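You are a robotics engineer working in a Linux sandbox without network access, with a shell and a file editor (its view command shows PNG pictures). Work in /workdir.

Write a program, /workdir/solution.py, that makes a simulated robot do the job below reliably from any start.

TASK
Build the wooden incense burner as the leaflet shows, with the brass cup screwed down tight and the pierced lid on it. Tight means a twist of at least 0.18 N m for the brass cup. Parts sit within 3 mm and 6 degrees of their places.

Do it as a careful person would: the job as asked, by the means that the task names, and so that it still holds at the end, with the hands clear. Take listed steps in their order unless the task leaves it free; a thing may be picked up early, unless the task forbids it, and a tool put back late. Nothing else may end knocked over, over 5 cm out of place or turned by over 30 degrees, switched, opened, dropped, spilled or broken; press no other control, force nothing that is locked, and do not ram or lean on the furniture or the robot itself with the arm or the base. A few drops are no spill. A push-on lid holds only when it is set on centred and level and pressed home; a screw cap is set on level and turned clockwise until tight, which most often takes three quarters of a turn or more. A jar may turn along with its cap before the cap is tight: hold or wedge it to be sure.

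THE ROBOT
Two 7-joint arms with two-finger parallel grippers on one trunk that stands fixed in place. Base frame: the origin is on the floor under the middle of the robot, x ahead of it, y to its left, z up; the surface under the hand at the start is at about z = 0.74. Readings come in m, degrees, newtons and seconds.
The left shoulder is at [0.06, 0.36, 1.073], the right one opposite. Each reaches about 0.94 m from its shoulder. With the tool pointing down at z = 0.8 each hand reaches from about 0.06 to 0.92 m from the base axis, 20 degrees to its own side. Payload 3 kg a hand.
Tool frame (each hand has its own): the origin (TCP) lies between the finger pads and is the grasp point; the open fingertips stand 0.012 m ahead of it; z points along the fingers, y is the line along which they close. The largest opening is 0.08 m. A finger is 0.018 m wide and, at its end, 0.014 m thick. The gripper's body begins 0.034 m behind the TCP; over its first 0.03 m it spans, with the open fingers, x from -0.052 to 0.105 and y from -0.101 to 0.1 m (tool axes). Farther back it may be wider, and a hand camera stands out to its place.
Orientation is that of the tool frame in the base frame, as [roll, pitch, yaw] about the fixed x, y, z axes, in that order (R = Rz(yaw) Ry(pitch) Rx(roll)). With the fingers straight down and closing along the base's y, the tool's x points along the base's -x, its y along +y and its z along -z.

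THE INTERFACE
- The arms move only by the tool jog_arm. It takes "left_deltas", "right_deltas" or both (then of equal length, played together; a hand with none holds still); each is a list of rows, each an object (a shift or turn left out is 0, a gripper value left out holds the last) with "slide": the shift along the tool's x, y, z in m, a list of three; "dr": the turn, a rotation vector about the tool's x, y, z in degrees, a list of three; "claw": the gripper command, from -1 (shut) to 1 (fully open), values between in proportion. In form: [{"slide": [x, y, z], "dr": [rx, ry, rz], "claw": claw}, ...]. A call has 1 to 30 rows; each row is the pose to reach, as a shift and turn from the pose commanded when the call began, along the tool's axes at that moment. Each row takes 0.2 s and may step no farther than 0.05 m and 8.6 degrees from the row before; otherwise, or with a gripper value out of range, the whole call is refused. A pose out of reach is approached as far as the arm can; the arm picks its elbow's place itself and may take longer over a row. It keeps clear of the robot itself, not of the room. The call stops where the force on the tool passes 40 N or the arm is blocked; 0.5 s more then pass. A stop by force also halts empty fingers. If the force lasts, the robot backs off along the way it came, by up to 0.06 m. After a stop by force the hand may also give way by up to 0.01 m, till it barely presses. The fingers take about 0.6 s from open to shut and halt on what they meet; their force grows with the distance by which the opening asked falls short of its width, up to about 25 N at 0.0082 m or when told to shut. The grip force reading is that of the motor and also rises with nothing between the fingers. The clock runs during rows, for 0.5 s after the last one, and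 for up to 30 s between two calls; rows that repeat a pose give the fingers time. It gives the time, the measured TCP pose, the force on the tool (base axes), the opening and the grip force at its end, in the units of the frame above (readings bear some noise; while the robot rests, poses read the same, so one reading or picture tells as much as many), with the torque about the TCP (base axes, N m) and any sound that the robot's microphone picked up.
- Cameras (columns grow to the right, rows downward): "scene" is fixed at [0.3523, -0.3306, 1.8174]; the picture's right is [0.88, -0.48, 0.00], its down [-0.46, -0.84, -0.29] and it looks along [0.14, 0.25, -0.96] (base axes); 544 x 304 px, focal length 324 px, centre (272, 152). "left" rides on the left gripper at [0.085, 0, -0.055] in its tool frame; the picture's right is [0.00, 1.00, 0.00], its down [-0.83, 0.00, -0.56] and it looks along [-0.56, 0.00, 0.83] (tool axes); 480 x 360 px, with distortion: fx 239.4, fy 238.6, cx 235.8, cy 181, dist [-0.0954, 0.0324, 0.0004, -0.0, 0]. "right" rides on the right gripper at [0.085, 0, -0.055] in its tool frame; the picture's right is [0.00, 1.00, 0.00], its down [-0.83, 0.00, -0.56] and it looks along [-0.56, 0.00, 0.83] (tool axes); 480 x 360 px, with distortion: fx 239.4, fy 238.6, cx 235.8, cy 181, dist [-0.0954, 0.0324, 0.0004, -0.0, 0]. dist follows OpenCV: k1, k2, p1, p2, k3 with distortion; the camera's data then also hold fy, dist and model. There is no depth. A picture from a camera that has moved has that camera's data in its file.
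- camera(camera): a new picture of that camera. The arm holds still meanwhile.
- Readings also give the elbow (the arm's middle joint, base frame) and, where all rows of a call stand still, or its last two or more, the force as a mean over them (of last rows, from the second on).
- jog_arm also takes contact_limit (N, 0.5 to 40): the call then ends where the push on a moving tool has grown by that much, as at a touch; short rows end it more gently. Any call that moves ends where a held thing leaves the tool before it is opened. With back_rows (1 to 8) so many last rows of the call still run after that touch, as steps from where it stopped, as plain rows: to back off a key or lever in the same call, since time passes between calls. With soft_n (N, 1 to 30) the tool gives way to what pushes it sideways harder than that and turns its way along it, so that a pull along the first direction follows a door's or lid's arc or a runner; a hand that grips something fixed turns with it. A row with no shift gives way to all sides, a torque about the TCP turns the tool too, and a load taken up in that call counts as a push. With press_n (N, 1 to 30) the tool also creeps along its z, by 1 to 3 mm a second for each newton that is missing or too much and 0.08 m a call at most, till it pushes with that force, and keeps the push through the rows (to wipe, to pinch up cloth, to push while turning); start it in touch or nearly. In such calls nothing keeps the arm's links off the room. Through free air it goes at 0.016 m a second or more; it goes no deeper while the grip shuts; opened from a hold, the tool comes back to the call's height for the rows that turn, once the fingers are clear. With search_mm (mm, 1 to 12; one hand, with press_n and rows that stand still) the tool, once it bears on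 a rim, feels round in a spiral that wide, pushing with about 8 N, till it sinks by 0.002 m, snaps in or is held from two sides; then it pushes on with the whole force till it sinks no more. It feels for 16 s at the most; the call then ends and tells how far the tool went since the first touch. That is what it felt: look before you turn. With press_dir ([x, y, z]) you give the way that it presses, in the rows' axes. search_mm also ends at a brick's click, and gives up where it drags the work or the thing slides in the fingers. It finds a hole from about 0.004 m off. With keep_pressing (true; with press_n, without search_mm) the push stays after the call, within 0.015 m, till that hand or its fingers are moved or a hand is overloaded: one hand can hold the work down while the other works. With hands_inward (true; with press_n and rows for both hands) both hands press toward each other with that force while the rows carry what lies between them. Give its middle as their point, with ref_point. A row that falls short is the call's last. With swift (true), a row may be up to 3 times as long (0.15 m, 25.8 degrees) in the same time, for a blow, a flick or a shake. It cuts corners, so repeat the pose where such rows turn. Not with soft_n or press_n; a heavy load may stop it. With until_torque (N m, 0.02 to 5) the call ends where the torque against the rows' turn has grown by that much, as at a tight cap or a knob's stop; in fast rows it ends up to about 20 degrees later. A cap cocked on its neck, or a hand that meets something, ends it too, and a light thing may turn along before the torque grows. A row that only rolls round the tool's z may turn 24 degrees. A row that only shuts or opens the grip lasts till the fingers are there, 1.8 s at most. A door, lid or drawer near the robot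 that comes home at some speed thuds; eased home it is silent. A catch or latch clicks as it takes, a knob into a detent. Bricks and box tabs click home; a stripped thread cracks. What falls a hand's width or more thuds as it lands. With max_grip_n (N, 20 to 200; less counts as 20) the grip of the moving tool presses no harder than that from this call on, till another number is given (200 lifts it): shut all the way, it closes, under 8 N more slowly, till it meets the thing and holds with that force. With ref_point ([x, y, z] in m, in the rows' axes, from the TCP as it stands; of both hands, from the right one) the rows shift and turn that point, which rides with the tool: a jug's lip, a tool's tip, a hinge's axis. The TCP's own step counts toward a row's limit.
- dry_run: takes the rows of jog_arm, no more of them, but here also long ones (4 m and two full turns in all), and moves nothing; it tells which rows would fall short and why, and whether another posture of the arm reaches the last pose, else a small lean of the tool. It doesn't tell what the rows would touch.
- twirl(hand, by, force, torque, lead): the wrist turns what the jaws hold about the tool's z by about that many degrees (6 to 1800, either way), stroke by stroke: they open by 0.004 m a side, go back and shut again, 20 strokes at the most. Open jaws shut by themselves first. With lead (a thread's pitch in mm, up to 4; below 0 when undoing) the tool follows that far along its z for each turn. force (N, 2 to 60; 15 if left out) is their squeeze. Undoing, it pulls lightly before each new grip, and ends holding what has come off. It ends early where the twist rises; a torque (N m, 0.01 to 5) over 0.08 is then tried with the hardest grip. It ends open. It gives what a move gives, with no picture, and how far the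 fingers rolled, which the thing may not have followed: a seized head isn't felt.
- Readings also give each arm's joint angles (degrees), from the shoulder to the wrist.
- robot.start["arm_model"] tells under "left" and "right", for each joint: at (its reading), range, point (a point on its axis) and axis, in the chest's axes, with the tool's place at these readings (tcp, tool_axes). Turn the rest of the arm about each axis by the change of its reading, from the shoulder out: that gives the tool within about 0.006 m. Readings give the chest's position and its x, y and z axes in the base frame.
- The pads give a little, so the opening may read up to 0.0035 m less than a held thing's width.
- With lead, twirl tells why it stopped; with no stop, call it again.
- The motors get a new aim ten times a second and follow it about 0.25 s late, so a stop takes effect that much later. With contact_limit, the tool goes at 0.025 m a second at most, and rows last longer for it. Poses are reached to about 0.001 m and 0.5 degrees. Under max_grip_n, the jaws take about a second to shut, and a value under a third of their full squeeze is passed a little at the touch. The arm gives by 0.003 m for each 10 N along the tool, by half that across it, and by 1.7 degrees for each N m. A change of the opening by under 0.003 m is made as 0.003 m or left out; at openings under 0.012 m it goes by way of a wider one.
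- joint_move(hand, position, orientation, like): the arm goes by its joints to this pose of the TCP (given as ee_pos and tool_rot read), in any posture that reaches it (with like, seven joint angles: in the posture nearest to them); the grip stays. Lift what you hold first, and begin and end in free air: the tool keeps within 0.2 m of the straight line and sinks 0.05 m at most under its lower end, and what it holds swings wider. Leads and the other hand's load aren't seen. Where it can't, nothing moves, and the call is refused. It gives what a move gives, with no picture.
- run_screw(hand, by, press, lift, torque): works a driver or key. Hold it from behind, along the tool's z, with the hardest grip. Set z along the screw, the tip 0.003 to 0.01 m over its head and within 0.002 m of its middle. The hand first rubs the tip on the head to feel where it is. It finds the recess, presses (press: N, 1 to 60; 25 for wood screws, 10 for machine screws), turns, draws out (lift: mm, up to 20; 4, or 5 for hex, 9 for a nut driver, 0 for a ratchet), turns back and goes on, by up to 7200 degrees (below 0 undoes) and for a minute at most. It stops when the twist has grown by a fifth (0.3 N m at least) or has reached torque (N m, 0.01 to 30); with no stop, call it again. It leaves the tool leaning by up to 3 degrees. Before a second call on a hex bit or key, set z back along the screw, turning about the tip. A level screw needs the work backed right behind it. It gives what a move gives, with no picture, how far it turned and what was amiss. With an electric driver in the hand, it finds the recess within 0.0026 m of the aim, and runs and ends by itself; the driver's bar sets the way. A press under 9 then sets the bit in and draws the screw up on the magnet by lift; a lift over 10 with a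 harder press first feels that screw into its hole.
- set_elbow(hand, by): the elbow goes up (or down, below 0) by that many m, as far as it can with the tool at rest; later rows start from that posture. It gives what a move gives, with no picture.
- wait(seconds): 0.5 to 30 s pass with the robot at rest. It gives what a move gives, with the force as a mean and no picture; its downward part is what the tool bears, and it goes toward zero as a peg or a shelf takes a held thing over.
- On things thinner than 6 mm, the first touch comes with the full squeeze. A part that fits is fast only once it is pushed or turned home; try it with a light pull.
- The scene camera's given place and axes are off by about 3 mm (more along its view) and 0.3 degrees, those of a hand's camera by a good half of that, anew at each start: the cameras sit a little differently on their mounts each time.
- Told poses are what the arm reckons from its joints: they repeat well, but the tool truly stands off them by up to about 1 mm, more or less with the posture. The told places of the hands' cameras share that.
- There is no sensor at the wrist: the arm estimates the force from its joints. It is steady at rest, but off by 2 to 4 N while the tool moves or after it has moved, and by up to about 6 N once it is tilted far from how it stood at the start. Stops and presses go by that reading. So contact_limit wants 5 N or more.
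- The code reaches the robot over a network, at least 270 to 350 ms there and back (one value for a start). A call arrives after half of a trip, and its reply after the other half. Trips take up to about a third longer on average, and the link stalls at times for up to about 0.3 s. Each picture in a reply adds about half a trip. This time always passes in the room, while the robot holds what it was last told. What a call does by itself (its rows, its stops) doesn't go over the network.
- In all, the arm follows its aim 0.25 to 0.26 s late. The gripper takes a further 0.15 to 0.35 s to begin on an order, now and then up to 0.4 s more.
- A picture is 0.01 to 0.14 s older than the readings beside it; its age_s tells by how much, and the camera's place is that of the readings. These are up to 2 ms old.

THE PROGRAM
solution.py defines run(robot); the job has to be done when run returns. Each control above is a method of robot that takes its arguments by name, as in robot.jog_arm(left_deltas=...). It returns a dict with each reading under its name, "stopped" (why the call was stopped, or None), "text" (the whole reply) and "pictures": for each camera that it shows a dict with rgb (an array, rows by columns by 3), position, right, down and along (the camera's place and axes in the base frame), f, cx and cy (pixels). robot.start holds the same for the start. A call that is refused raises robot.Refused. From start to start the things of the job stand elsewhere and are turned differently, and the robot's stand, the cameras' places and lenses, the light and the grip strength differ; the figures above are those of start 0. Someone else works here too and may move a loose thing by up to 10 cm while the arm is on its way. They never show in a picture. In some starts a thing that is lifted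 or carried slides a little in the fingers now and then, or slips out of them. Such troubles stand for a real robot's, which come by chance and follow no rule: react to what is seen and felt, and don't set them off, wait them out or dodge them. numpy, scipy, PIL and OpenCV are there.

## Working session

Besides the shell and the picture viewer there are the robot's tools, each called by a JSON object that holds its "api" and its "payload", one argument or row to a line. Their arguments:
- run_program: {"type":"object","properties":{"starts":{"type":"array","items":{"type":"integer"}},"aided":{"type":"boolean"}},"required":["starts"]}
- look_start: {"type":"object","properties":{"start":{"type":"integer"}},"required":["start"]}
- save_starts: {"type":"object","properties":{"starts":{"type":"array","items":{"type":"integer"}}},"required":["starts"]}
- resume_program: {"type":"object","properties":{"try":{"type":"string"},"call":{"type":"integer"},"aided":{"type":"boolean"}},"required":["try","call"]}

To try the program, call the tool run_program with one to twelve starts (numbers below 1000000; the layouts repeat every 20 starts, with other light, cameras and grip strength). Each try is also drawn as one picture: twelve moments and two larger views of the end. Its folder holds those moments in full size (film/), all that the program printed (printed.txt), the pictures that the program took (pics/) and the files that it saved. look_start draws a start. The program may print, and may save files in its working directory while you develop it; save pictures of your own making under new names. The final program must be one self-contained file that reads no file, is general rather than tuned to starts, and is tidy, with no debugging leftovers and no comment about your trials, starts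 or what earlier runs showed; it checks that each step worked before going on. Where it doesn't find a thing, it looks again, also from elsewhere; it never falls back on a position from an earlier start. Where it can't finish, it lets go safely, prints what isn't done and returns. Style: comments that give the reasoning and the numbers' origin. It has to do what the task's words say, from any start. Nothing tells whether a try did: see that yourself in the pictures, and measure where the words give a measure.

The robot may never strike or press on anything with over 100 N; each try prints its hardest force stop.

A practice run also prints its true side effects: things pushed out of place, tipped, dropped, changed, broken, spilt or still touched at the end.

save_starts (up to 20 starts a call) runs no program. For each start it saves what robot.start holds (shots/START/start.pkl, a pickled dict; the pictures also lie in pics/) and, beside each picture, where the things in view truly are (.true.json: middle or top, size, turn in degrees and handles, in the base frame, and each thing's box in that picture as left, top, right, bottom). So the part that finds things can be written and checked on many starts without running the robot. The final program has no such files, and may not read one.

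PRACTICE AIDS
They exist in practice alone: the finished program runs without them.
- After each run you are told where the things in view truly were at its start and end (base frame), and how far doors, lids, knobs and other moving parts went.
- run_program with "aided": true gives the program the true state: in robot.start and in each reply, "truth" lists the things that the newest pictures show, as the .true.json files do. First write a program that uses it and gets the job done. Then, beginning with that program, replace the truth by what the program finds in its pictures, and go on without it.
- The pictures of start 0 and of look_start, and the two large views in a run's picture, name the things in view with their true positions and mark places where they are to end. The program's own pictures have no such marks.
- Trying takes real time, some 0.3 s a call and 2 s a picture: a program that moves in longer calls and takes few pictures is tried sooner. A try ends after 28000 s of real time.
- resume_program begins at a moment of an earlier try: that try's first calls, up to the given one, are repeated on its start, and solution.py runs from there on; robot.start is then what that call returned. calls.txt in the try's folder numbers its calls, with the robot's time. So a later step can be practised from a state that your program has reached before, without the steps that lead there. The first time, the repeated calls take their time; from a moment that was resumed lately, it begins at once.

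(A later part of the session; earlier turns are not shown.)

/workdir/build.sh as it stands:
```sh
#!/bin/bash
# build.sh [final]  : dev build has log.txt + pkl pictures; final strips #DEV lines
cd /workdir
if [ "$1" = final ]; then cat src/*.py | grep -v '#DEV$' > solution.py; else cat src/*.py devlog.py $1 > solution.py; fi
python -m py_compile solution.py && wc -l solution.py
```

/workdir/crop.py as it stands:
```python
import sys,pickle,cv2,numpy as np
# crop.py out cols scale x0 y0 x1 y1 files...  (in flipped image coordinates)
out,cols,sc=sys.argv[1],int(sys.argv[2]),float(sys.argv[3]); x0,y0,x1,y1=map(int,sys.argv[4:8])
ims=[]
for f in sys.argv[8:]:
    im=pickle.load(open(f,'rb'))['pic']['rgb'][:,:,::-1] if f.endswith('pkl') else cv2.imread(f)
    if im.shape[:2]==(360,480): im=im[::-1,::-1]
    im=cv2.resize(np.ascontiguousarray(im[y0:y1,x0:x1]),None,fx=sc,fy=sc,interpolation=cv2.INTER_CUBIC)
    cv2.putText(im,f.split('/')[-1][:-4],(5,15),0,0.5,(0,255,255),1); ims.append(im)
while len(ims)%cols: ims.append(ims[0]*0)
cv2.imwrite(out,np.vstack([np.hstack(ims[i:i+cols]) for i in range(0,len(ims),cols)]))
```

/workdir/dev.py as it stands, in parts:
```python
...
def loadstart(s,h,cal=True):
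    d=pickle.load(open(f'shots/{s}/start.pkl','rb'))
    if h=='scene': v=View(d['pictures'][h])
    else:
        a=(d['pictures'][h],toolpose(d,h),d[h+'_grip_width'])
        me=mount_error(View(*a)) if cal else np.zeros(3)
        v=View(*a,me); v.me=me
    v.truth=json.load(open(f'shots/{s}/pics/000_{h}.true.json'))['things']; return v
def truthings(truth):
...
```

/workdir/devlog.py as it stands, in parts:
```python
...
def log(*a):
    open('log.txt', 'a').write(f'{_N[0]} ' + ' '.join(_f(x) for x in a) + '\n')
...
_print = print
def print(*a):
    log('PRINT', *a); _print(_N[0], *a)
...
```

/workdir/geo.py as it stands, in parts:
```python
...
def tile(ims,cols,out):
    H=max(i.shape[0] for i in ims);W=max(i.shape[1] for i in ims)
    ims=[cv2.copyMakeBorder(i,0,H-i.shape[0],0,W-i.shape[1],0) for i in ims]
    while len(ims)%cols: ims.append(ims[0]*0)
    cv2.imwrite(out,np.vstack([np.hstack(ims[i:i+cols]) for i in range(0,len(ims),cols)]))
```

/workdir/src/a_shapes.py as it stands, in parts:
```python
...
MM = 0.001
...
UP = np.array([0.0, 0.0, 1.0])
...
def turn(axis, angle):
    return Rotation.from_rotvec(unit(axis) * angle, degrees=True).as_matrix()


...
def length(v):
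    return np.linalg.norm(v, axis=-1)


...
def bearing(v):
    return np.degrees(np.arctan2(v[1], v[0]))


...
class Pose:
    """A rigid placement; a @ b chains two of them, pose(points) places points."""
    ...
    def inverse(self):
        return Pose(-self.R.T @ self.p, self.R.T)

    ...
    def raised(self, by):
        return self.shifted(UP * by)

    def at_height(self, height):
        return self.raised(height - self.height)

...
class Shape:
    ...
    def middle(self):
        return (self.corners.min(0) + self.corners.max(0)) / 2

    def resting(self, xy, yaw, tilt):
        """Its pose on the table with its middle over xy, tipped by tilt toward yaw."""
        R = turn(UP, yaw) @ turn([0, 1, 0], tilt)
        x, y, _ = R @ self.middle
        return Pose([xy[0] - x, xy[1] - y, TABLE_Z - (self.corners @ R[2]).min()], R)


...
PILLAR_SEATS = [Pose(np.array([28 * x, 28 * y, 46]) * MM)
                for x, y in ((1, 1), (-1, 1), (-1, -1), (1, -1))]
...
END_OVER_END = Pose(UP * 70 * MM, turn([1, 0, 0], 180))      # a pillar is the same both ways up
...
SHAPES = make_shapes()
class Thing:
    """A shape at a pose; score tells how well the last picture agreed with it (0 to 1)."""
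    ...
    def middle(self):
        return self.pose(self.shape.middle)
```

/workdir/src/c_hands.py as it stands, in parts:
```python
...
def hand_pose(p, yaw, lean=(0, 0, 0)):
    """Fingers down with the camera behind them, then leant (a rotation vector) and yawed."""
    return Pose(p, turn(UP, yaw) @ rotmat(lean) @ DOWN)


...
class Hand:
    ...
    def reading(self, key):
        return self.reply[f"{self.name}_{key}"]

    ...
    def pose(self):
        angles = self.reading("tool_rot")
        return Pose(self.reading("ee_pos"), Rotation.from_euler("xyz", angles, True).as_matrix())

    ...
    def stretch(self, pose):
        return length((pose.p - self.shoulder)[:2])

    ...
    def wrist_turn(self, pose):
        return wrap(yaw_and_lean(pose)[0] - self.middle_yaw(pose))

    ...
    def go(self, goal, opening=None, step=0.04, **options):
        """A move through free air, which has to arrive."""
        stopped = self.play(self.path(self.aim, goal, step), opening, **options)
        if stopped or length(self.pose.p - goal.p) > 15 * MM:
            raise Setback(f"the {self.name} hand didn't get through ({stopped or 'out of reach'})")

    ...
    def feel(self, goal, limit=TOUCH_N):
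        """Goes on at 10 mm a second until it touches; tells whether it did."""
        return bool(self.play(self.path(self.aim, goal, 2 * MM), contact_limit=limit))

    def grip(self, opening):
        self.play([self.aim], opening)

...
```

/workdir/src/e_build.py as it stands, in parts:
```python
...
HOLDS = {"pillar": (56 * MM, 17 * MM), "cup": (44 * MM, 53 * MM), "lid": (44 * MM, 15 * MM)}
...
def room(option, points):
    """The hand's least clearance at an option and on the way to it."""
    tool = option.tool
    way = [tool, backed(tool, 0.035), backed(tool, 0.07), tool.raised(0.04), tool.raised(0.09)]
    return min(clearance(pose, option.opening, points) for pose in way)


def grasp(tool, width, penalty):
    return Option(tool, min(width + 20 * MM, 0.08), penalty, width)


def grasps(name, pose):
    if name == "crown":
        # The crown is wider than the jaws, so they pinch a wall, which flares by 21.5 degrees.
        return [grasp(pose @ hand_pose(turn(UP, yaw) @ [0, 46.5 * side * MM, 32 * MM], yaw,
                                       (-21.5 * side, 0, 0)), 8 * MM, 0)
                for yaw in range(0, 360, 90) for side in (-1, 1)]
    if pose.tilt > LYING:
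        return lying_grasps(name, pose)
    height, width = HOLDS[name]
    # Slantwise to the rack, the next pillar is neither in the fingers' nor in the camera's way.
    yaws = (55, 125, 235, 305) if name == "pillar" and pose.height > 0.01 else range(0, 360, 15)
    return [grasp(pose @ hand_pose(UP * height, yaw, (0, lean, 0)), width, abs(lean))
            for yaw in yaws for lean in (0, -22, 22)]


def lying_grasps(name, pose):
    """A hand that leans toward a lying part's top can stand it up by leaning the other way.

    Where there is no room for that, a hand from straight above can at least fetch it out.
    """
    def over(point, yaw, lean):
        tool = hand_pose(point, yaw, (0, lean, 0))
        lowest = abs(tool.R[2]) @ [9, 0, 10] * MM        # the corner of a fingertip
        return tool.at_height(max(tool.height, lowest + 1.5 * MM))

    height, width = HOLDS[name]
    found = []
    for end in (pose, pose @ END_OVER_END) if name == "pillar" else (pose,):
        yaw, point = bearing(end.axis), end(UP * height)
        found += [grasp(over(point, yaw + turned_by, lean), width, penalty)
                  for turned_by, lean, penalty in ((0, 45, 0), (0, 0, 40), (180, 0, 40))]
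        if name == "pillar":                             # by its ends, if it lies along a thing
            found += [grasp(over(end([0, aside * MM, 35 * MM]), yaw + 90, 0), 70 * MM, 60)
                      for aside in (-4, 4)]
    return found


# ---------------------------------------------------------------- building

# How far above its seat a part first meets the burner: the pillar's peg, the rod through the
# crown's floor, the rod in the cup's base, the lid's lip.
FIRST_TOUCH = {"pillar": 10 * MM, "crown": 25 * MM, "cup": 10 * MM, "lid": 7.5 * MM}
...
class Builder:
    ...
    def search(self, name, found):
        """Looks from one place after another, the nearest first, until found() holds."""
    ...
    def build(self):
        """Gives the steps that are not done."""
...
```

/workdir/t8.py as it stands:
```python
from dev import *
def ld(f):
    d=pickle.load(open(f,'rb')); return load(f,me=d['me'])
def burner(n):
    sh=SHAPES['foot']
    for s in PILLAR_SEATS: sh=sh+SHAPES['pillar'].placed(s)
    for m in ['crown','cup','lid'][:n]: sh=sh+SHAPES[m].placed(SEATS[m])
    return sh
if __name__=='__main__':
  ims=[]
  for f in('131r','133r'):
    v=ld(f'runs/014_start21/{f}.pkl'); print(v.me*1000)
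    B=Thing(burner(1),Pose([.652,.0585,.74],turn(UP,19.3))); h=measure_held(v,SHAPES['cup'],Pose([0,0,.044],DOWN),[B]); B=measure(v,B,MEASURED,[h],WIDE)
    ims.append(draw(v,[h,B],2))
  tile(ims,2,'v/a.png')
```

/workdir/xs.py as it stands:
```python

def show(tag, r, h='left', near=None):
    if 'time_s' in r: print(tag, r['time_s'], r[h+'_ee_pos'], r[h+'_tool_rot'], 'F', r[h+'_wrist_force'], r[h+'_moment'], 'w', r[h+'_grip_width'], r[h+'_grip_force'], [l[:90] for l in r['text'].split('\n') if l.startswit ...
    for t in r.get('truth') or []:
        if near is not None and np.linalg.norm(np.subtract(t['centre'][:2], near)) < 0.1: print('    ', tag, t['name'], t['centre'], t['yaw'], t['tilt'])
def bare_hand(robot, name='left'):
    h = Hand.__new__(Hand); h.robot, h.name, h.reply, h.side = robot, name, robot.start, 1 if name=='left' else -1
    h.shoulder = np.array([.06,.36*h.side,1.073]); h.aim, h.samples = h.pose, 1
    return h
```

View /workdir/v/a.png

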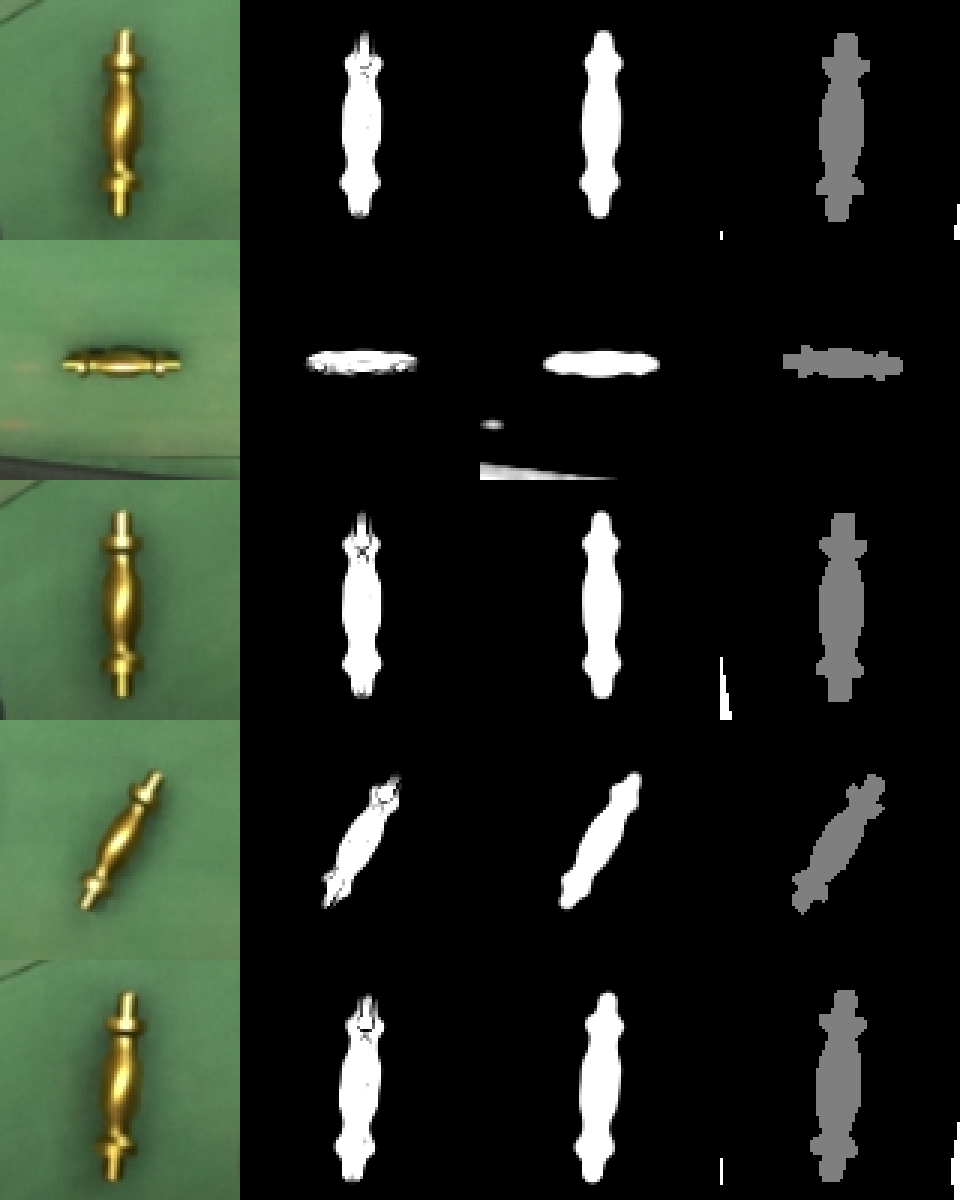

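```bash
cd /workdir && cat > x1.py <<'E'

def run(robot):
    h=bare_hand(robot); home=h.aim.raised(-15.7*MM); tip=home([0.0003,0,.0545]); c=tip+UP*10*MM
    def tr(tag):
        o=robot.camera(camera='left')
        ps=[(t['centre'],t['tilt']) for t in o['truth'] if t['name'].endswith(('pillar','foot')) and t['centre'][2]!=.791]
        _print(tag,ps); return any(abs(p[0][2]-.821)<.007 and length(np.array(p[0][:2])-tip[:2])<.008 for p in ps)
    for depth,tilt,ax,push,rel in TR:
        T=Pose(c,turn(home.R[:,ax],tilt))@Pose(-c)
        h.go(T@home.raised(15*MM),step=5*MM)
        h.feel(T@home.raised((10-depth)*MM),push)
        f=h.reading('wrist_force'); 
        if tilt: tr('  held')
        for w in rel: h.grip(w*MM); f=f,h.width
        snd=[l for l in h.reply['text'].split('\n') if l.startswith('heard')]
        if not tr(f'depth {depth} tilt {tilt} ax {ax} {f} {snd}'): return
        h.go(home); h.grip(0); h.go(home.raised(15*MM),step=5*MM)
E
cat > xb.sh <<'E'
#!/bin/bash
cd /workdir; echo "$1" > /tmp/p.py; ./build.sh "xs.py x1.py /tmp/p.py" >/dev/null
E
chmod +x xb.sh; ./xb.sh "TR=[(13,0,0,12,[27]),(20,2,1,30,[27]),(20,-2,1,30,[27]),(20,3,1,30,[27]),(20,2,0,30,[27]),(20,3,0,30,[27]),(20,5,1,30,[27])]"
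```

```text
(no output)
```

{"api": "resume_program", "payload": {
  "try": "029_start61",
  "call": 19,
  "aided": true
}}

```text
start 61: the program ran to its end; ended at 53 s after 12 calls; force stops 1, the hardest at 40 N; side effects: none; picture: runs/030_start61/film.png
truly, at the start (base frame, m): burner foot middle [0.652, 0.058, 0.806], turned 19.0 degrees; brass pillar middle [0.536, 0.351, 0.791], turned -80.0 degrees; brass pillar middle [0.544, 0.306, 0.791], turned -80.0 degrees; brass pillar middle [0.552, 0.261, 0.791], turned -80.0 degrees; brass pillar middle [0.56, 0.215, 0.791], turned -80.0 degrees; burner crown middle [0.593, -0.21, 0.77], turned -70.0 degrees; pierced lid middle [0.636, -0.336, 0.766], turned -69.0 degrees; brass cup middle [0.637, -0.423, 0.766], turned -58.0 degrees; pillar rack middle [0.548, 0.283, 0.753], turned -80.0 degrees; leaflet middle [0.859, 0.093, 0.873], turned -94.0 degrees
truly, at the end (base frame, m): burner foot middle [0.643, 0.059, 0.806], turned 18.0 degrees; brass pillar middle [0.536, 0.351, 0.791], turned -80.0 degrees; brass pillar middle [0.544, 0.306, 0.791], turned -80.0 degrees; brass pillar middle [0.552, 0.261, 0.791], turned -80.0 degrees; brass pillar middle [0.599, -0.049, 0.749], turned -17.0 degrees; burner crown middle [0.593, -0.21, 0.77], turned -70.0 degrees; pierced lid middle [0.636, -0.336, 0.766], turned -69.0 degrees; brass cup middle [0.637, -0.423, 0.766], turned -58.0 degrees; leaflet middle [0.861, 0.093, 0.873], turned -93.0 degrees; pillar rack middle [0.548, 0.283, 0.753], turned -80.0 degrees
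depth 13 tilt 0 ax 0 ([-1.7, -1.4, 7.4], 0.0265) [] [([0.652, 0.058, 0.806], 0), ([0.669, 0.094, 0.821], 0)]
  held [([0.652, 0.058, 0.806], 0), ([0.671, 0.092, 0.823], 3)]
depth 20 tilt 2 ax 1 ([-3.0, 2.3, 16.6], 0.0265) ['heard: thud'] [([0.643, 0.059, 0.806], 0), ([0.633, -0.043, 0.751], 93)]
```

```bash
cd /workdir && ./xb.sh "TR=[(10,0,0,12,[27]),(9,0,0,12,[27]),(8,0,0,12,[27]),(7,0,0,12,[27]),(2,0,0,12,[27]),(0,0,0,12,[27]),(5,0,0,12,[27])]"
```

```text
(no output)
```

{"api": "resume_program", "payload": {
  "try": "029_start61",
  "call": 19,
  "aided": true
}}

```text
start 61: the program ran to its end; ended at 69 s after 25 calls; force stops 0; side effects: none; picture: runs/031_start61/film.png
truly, at the start (base frame, m): burner foot middle [0.652, 0.058, 0.806], turned 19.0 degrees; brass pillar middle [0.536, 0.351, 0.791], turned -80.0 degrees; brass pillar middle [0.544, 0.306, 0.791], turned -80.0 degrees; brass pillar middle [0.552, 0.261, 0.791], turned -80.0 degrees; brass pillar middle [0.56, 0.215, 0.791], turned -80.0 degrees; burner crown middle [0.593, -0.21, 0.77], turned -70.0 degrees; pierced lid middle [0.636, -0.336, 0.766], turned -69.0 degrees; brass cup middle [0.637, -0.423, 0.766], turned -58.0 degrees; pillar rack middle [0.548, 0.283, 0.753], turned -80.0 degrees; leaflet middle [0.859, 0.093, 0.873], turned -94.0 degrees
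truly, at the end (base frame, m): burner foot middle [0.685, 0.03, 0.806], turned -5.0 degrees; brass pillar middle [0.536, 0.351, 0.791], turned -80.0 degrees; brass pillar middle [0.544, 0.306, 0.791], turned -80.0 degrees; brass pillar middle [0.552, 0.261, 0.791], turned -80.0 degrees; brass pillar middle [0.729, -0.046, 0.748], turned 104.0 degrees; burner crown middle [0.593, -0.21, 0.77], turned -70.0 degrees; pierced lid middle [0.636, -0.336, 0.766], turned -69.0 degrees; brass cup middle [0.637, -0.423, 0.766], turned -58.0 degrees; leaflet middle [0.865, 0.093, 0.873], turned -93.0 degrees; pillar rack middle [0.548, 0.283, 0.753], turned -80.0 degrees
depth 10 tilt 0 ax 0 ([-0.6, -1.4, 1.8], 0.0265) [] [([0.652, 0.058, 0.806], 0), ([0.67, 0.094, 0.821], 0)]
depth 9 tilt 0 ax 0 ([1.2, 1.1, 0.9], 0.0265) [] [([0.652, 0.058, 0.806], 0), ([0.67, 0.093, 0.821], 0)]
depth 8 tilt 0 ax 0 ([1.4, 0.7, 0.9], 0.0265) [] [([0.656, 0.064, 0.806], 0), ([0.673, 0.099, 0.821], 4)]
depth 7 tilt 0 ax 0 ([-0.3, 0.7, 1.1], 0.0277) ['heard: thud'] [([0.685, 0.03, 0.806], 0), ([0.729, -0.045, 0.749], 90)]
```

```bash
cd /workdir && export OMP_NUM_THREADS=1 && grep -E "push" -A3 runs/028_start68/log.txt | grep -E "push|held|compare" | head -12; python crop.py v/a.png 3 3.2 170 20 320 250 runs/028_start68/{085,111,113}?.pkl
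```

```text
27 push [-1.0, -0.5, 5.6] None
28 held pillar (708.9 -82.7 786.6 y10.7 t0.2)s0.71 (0.4 0.1 55.4 y-0.0 t0.2)
28 compare (675.1 -105.2 740.0 y78.9 t0.1)s0.82 off [-1.   0.1 -0.5]
48 push [-3.4, -1.7, 6.3] None
49 held pillar (697.8 -138.1 786.9 y-258.5 t0.1)s0.74 (-0.1 -0.5 55.3 y-0.0 t0.6)
49 compare (675.3 -104.7 740.0 y79.0 t0.4)s0.84 off [ 0.3 -0.2 -1.1]
84 push [-1.4, -1.5, 5.3] None
85 held pillar (653.7 -72.0 787.0 y-258.4 t0.2)s0.71 (0.8 -0.2 77.5 y-0.0 t0.1)
85 compare (675.6 -105.1 741.0 y79.1 t0.1)s0.74 off [-0.3 -0.5  0.1]
112 push [-1.9, 1.1, 5.7] None
113 held pillar (643.2 -127.8 786.8 y11.4 t0.4)s0.60 (1.2 -1.4 65.1 y0.0 t1.8)
113 compare (675.7 -105.3 740.8 y79.0 t0.2)s0.62 off [-0.4 -0.5 -0.1]
```

View /workdir/v/a.png

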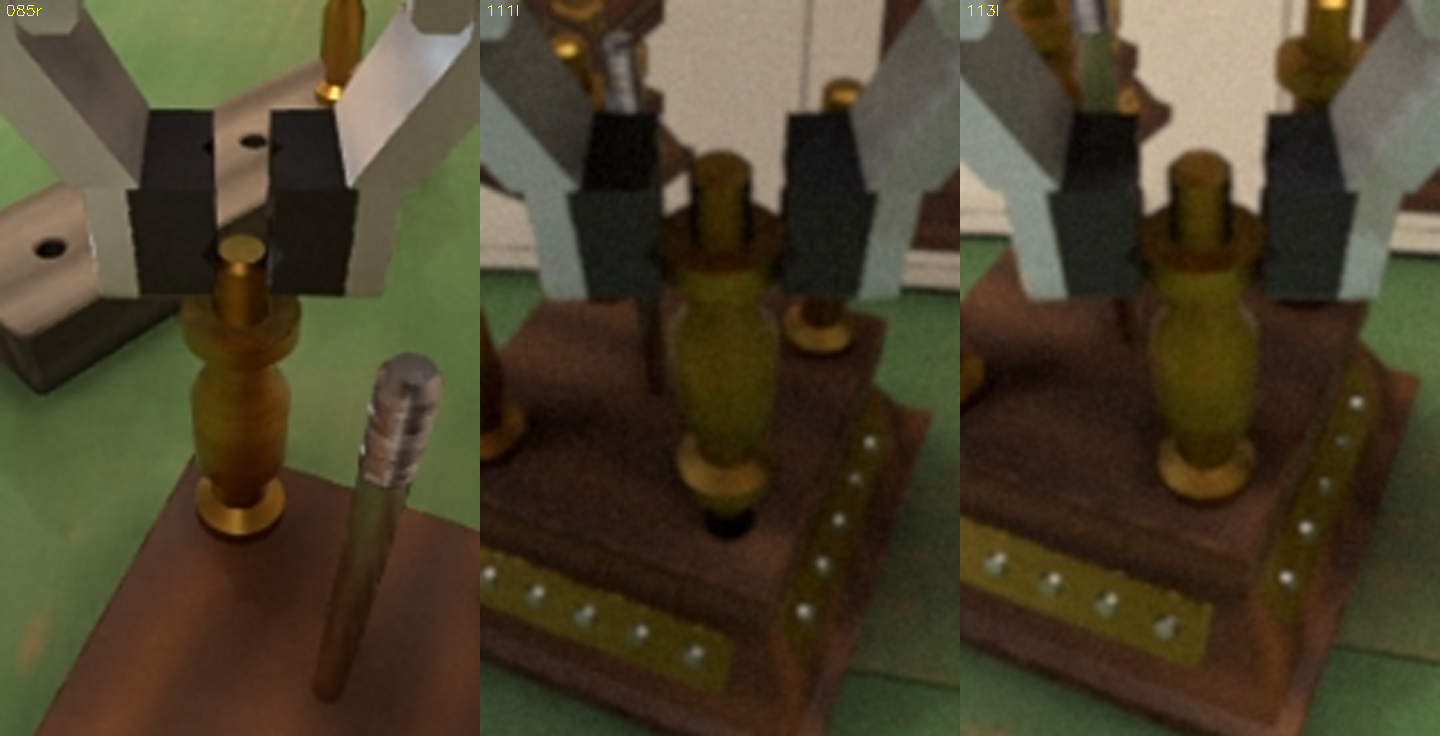

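```bash
cd /workdir && cat > t20.py <<'E'
import sys,re,numpy as np,glob
np.set_printoptions(precision=2,suppress=True,linewidth=200)
A={}
for d in sys.argv[1:]:
    L=open(d+'/log.txt').read().split('\n')
    tw=[float(l.split()[3]) for l in L if re.match(r'\d+ tw ',l)]
    if tw: print(d[9:],'n',len(tw),'med %.2f sd %.2f'%(np.median(tw),np.std(tw[:-2])),np.array(tw[-5:]))
    g0=None;hs=[];sl=[]
    for i,l in enumerate(L):
        m=re.match(r'\d+ grip (\w+) \S+ \((\S+) (\S+) (\S+) ',l)
        if m: g0=np.array(m.groups()[1:],float)
        m=re.match(r'\d+ held (\w+) \([^)]*\)s(\S+) \((\S+) (\S+) (\S+) ',l)
        if m:
            g=np.array(m.groups()[2:],float)
            if 'push' in L[i-2]:
                off=np.array(re.search(r'off \[(.*)\]',L[i+1]).group(1).split(),float) if 'off' in L[i+1] else np.zeros(3)
                F=float(re.search(r'(\S+)\]',L[i-2]).group(1))
                if np.linalg.norm(g-g0)>3: sl.append((m.group(1),(g-g0).round(0).tolist()))
                else: A.setdefault(m.group(1),[]).append([*(prev-g0),*(g-prev),*off,F,float(m.group(2))])
            prev=g
    if sl: print('   slid',d[9:],sl)
print('held-first | jump at push | off after push | F | score')
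for k,v in A.items(): v=np.array(v); print(k,len(v)); print(' mean',v.mean(0)); print(' sd  ',v.std(0)); print(' min ',v.min(0)); print(' max ',v.max(0))
E
python t20.py runs/028_*
```

```text
start60 n 50 med 0.05 sd 0.05 [0.08 0.06 0.04 0.28 0.54]
start61 n 47 med 0.23 sd 0.13 [0.17 0.36 0.41 0.11 0.8 ]
start63 n 49 med 0.15 sd 0.07 [ 0.2   0.16 -0.01  0.13  0.55]
   slid start68 [('pillar', [0.0, -0.0, 22.0]), ('pillar', [1.0, -1.0, 8.0])]
start70 n 49 med 0.07 sd 0.06 [ 0.07  0.16  0.06 -0.04  0.66]
start74 n 49 med 0.03 sd 0.05 [ 0.01  0.05  0.02 -0.05  0.43]
   slid start74 [('lid', [2.0, -0.0, 10.0])]
held-first | jump at push | off after push | F | score
pillar 22
 mean [ 0.49  0.16 -0.64 -0.1  -0.15 -0.12 -0.3   0.1  -0.49  6.54  0.65]
 sd   [0.48 0.31 0.36 0.43 0.33 0.3  0.32 0.28 0.44 1.38 0.05]
 min  [-1.1  -0.5  -1.1  -0.6  -1.2  -0.7  -1.   -0.6  -1.1   4.4   0.56]
 max  [1.1  1.   0.3  1.5  0.4  0.4  0.4  0.5  0.6  9.7  0.74]
crown 5
 mean [-0.28  0.28 -0.28  0.    0.06  0.14 -0.64  0.04  0.1   5.22  0.79]
 sd   [0.15 0.77 0.43 0.24 0.27 0.34 0.21 0.48 0.11 0.98 0.02]
 min  [-0.5  -1.1  -0.7  -0.4  -0.3  -0.5  -1.   -0.5  -0.1   3.9   0.76]
 max  [-0.1   1.1   0.4   0.3   0.5   0.5  -0.4   0.7   0.2   6.4   0.82]
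cup 5
 mean [ 0.02 -0.14 -0.36 -0.1   0.06  0.32  0.14  0.18 -3.78  1.34  0.71]
 sd   [0.17 0.19 0.3  0.19 0.24 0.35 0.24 0.28 0.07 0.85 0.03]
 min  [-0.2  -0.4  -0.8  -0.3  -0.2  -0.3  -0.2  -0.2  -3.9  -0.1   0.64]
 max  [ 0.3   0.1   0.1   0.2   0.5   0.7   0.5   0.5  -3.7   2.3   0.73]
lid 4
 mean [ 0.25 -0.02 -0.58 -0.7   0.05  0.4  -0.7   0.05  0.12  6.83  0.79]
 sd   [0.77 0.23 0.43 0.76 0.18 0.28 0.46 0.11 0.15 1.22 0.06]
 min  [-0.5  -0.4  -1.3  -1.8  -0.2   0.   -1.3  -0.1  -0.1   4.9   0.71]
 max  [ 1.4   0.2  -0.2   0.3   0.3   0.8  -0.2   0.2   0.3   8.1   0.85]
```

```bash
cd /workdir && for s in 61 63; do grep " tw " runs/028_start$s/log.txt | awk '{ if ($1>p+3) printf "\n"; p=$1; printf "%5.2f ", $4 } END {print ""}'; done; grep " tw " runs/028_start61/log.txt | tail -18 | cut -c1-100
```

```text
 0.23  0.00  0.00  0.23  0.23  0.24  0.03 -0.10 
 0.23  0.13  0.47 
 0.31  0.42  0.38  0.38 
 0.36  0.30  0.16  0.17  0.36  0.10  0.15  0.12 
 0.26  0.29  0.33  0.24  0.13  0.12  0.13  0.15 
 0.10  0.42  0.47 
 0.23  0.35  0.16  0.23 
 0.23  0.46 
 0.42  0.23  0.17  0.36  0.41 
 0.11  0.80 

 0.15  0.07  0.25  0.09  0.20  0.21  0.11  0.14 
 0.08  0.20  0.11  0.20  0.17  0.01  0.14  0.22 
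 0.21  0.20  0.02  0.15  0.21  0.19  0.18  0.15 
 0.18  0.26  0.01  0.24  0.05  0.26  0.03  0.15 
 0.18  0.17  0.08  0.07  0.08  0.14  0.19  0.08 
 0.04  0.22  0.09  0.16  0.20  0.16 -0.01  0.13 
 0.55 
207 tw 28 0.13 (654.0 57.0 905.2 y-160.0 t0.2) [-5.3, 1.5, 7.4]
208 tw 29 0.15 (654.0 57.2 905.1 y-190.1 t0.2) [-2.0, 2.5, 10.3]
217 tw 30 0.1 (655.6 57.2 905.5 y20.1 t0.2) [-0.6, 1.7, 7.3]
218 tw 31 0.42 (655.6 57.0 905.4 y-9.9 t0.2) [3.2, -2.4, 6.7]
219 tw 32 0.47 (655.2 56.7 905.3 y-39.9 t0.1) [2.6, -0.8, 7.7]
228 tw 32 0.23 (654.8 56.5 905.1 y-85.8 t0.1) [1.6, 0.1, 9.7]
229 tw 33 0.35 (654.7 56.5 904.8 y-116.2 t0.1) [-3.1, 1.9, 10.9]
230 tw 34 0.16 (654.5 56.7 904.7 y-146.0 t0.1) [-1.9, 1.7, 9.6]
231 tw 35 0.23 (654.5 57.0 904.6 y-176.1 t0.1) [-2.1, 2.5, 8.9]
240 tw 36 0.23 (656.4 56.8 905.7 y19.8 t0.2) [-2.2, 1.7, 11.5]
241 tw 37 0.46 (656.4 56.5 905.6 y-9.9 t0.2) [-2.2, 2.2, 8.4]
250 tw 37 0.42 (656.2 56.1 905.5 y-55.8 t0.2) [1.4, 1.4, 7.8]
251 tw 38 0.23 (656.0 55.7 905.3 y-85.9 t0.2) [-1.1, 3.6, 9.0]
252 tw 39 0.17 (655.7 55.7 905.2 y-116.0 t0.2) [-1.6, 0.7, 8.0]
253 tw 40 0.36 (655.5 55.9 905.1 y-146.0 t0.2) [-2.0, 0.7, 7.9]
254 tw 41 0.41 (655.3 56.4 904.9 y-176.2 t0.2) [-1.7, 2.1, 7.0]
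263 tw 42 0.11 (657.4 55.9 905.7 y20.0 t0.2) [-2.3, 3.4, 9.3]
264 tw 43 0.8 (658.1 55.3 905.4 y-9.1 t0.1) [0.9, -0.8, 7.3]
```

```bash
cd /workdir && export OMP_NUM_THREADS=1 OPENBLAS_NUM_THREADS=1 && cat > t21.py <<'E'
from t8 import *
# fraction of fallen pillars (rolled against things) that have a clear grasp
rng=np.random.default_rng(0)
def bare(name):
    h=Hand.__new__(Hand); h.side=1 if name=='left' else -1; h.shoulder=np.array([.06,.36*h.side,1.073]); return h
H=[bare('left'),bare('right')]; sh=SHAPES['pillar']; res=[]
for s in range(0,20):
    v=loadstart(s,'scene'); th=truthings(v.truth)
    foot=[t for t in th if t.name=='foot']; rack=[t for t in th if t.name=='rack']
    if not foot or not rack: continue
    th=[t for t in th if t.name!='pillar']+[Thing(sh,foot[0].pose@q) for q in PILLAR_SEATS[:3]]
    pts=np.concatenate([t.pose(t.shape.dots) for t in th]); tree=KDTree(pts)
    k=0
    while k<8:
        t=(foot+rack)[k%2]; xy=t.middle[:2]+rng.uniform(-.15,.15,2); yaw=rng.uniform(0,180) if k<4 else t.pose.yaw+90*rng.integers(2)
        p=sh.resting(xy,yaw,90); d=tree.query(p(sh.dots))[0].min()
        loc=abs(t.pose.inverse()([*xy,0])[:2]); 
        if not .001<d<.03 or (loc<t.shape.corners.max(0)[:2]).all(): continue
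        k+=1; best=None
        for o in grasps('pillar',p):
            if any(abs(h.wrist_turn(o.tool))<135 and h.stretch(o.tool)<.78 for h in H) and room(o,pts)>0: best=min(best if best is not None else 999,o.penalty)
        res.append((t.name,k>4,best))
import collections
for key in [(n,a) for n in('foot','rack') for a in(False,True)]: print(key,dict(collections.Counter(r[2] for r in res if r[:2]==key)))
E
time python t21.py
```

```text
('foot', False) {None: 13, 0: 17, 40: 3, 60: 3}
('foot', True) {0: 10, 40: 8, None: 14, 60: 4}
('rack', False) {0: 17, None: 7, 40: 9, 60: 3}
('rack', True) {0: 21, 40: 9, 60: 3, None: 3}
real	0m5.506s
user	0m5.251s
sys	0m0.126s
```

```bash
cd /workdir && export OMP_NUM_THREADS=1 OPENBLAS_NUM_THREADS=1 && python - <<'E'
p='src/e_build.py'; s=open(p).read()
old=s[s.index('    height, width = HOLDS[name]\n    found = []'):s.index('# ---------------------------------------------------------------- building')]
new='''    height, width = HOLDS[name]
    found = []
    for end in (pose, pose @ END_OVER_END) if name == "pillar" else (pose,):
        yaw, point = bearing(end.axis), end(UP * height)
        found.append(grasp(over(point, yaw, 45), width, 0))
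        for lean in (0, -25, 25, -45, 45):
            found += [grasp(over(point, yaw + turned_by, lean), width, 40 + abs(lean) / 3)
                      for turned_by in (0, 180)]
            if name == "pillar":                         # by its ends, if it lies along a thing
                found += [grasp(over(end(UP * 35 * MM) + aside * np.cross(UP, end.axis),
                                     yaw + 90, lean), 70 * MM, 60 + abs(lean) / 3)
                          for aside in (-3 * MM, 3 * MM)]
    return found


'''
s=s.replace(old,new)
open(p,'w').write(s)
E
python t21.py
```

```text
('foot', False) {None: 11, 0: 17, 40.0: 3, 60.0: 2, 48.333333333333336: 2, 68.33333333333333: 1}
('foot', True) {0: 10, 40.0: 8, 68.33333333333333: 2, None: 10, 60.0: 2, 48.333333333333336: 3, 75.0: 1}
('rack', False) {0: 17, 48.333333333333336: 5, 40.0: 9, None: 4, 60.0: 1}
('rack', True) {0: 21, 40.0: 9, 60.0: 3, None: 2, 68.33333333333333: 1}
```

```bash
cd /workdir && export OMP_NUM_THREADS=1 OPENBLAS_NUM_THREADS=1 && python - <<'E'
s=open('t21.py').read()
s=s.replace("        res.append(","""        if best is None:
            im=np.zeros((200,200,3),np.uint8)
            for q,c in((pts,(160,160,160)),(p(sh.dots),(0,255,255))):
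                for u in ((xy-q[:,:2])*500+100).astype(int): cv2.circle(im,(int(u[1]),int(u[0])),1,c,-1)
            cv2.putText(im,'%.2f %.2f'%tuple(xy),(2,12),0,.4,(0,255,0)); im[0]=im[:,0]=255; ims.append(im)
        res.append(""").replace("res=[]","res=[]; ims=[]")+"tile(ims[:24],6,'v/a.png')\n"
open('t21.py','w').write(s)
E
python t21.py >/dev/null
```

```text
(no output)
```

View /workdir/v/a.png

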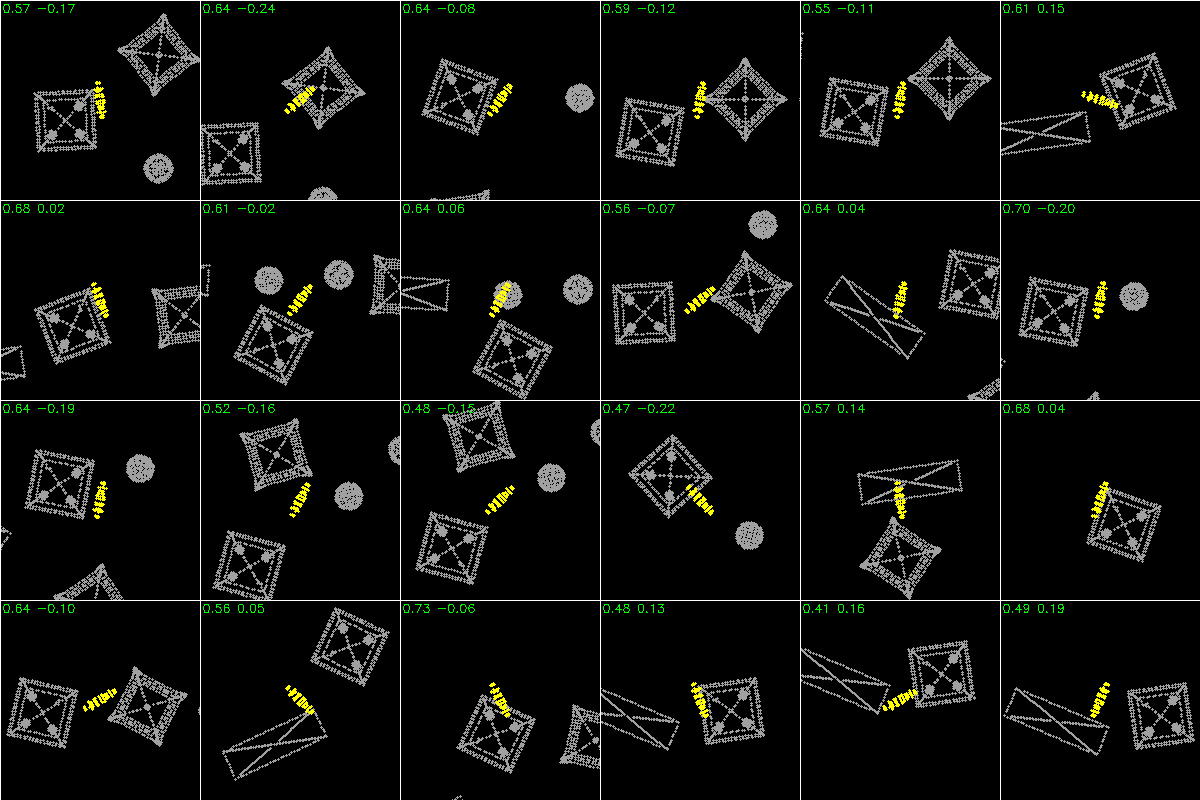

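```bash
cd /workdir && export OMP_NUM_THREADS=1 OPENBLAS_NUM_THREADS=1 && python - <<'E'
p='src/e_build.py'; s=open(p).read()
old=s[s.index('def lying_grasps'):s.index('# ---------------------------------------------------------------- building')]
new='''def lying_grasps(name, pose):
    """A hand that leans toward a lying part's top can stand it up by leaning the other way.

    Where there is no room for that, any other grip at least fetches it out into the open.
    """
    def over(point, yaw, lean):
        tool = hand_pose(point, yaw, (0, lean, 0))
        lowest = abs(tool.R[2]) @ [9, 0, 10] * MM        # the corner of a fingertip
        return tool.at_height(max(tool.height, lowest + 1.5 * MM))

    height, width = HOLDS[name]
    found = []
    for end in (pose, pose @ END_OVER_END) if name == "pillar" else (pose,):
        yaw, point = bearing(end.axis), end(UP * height)
        found.append(grasp(over(point, yaw, 45), width, 0))
        holds = [(point, 0, width, 40)]
        if name == "pillar":         # also askew, which the closing jaws undo, or by its ends
            holds += [(point, skew, 30 * MM, 60) for skew in (-35, 35)]
            holds.append((end(UP * 35 * MM) + np.cross(UP, end.axis) * 3 * MM, 90, 70 * MM, 70))
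        found += [grasp(over(at, yaw + skew + about, lean), span, penalty + abs(lean) / 3)
                  for at, skew, span, penalty in holds
                  for about in (0, 180) for lean in (0, -25, 25, -45, 45)]
    return found


'''
s=s.replace(old,new)
open(p,'w').write(s)
E
python t21.py
```

```text
('foot', False) {None: 7, 0: 17, 40.0: 3, 60.0: 2, 68.33333333333333: 4, 48.333333333333336: 2, 78.33333333333333: 1}
('foot', True) {0: 10, 40.0: 8, 78.33333333333333: 2, None: 9, 68.33333333333333: 3, 48.333333333333336: 3, 85.0: 1}
('rack', False) {0: 17, 48.333333333333336: 5, 40.0: 9, 60.0: 3, 70.0: 1, 68.33333333333333: 1}
('rack', True) {0: 21, 40.0: 9, 70.0: 2, None: 1, 60.0: 2, 68.33333333333333: 1}
```

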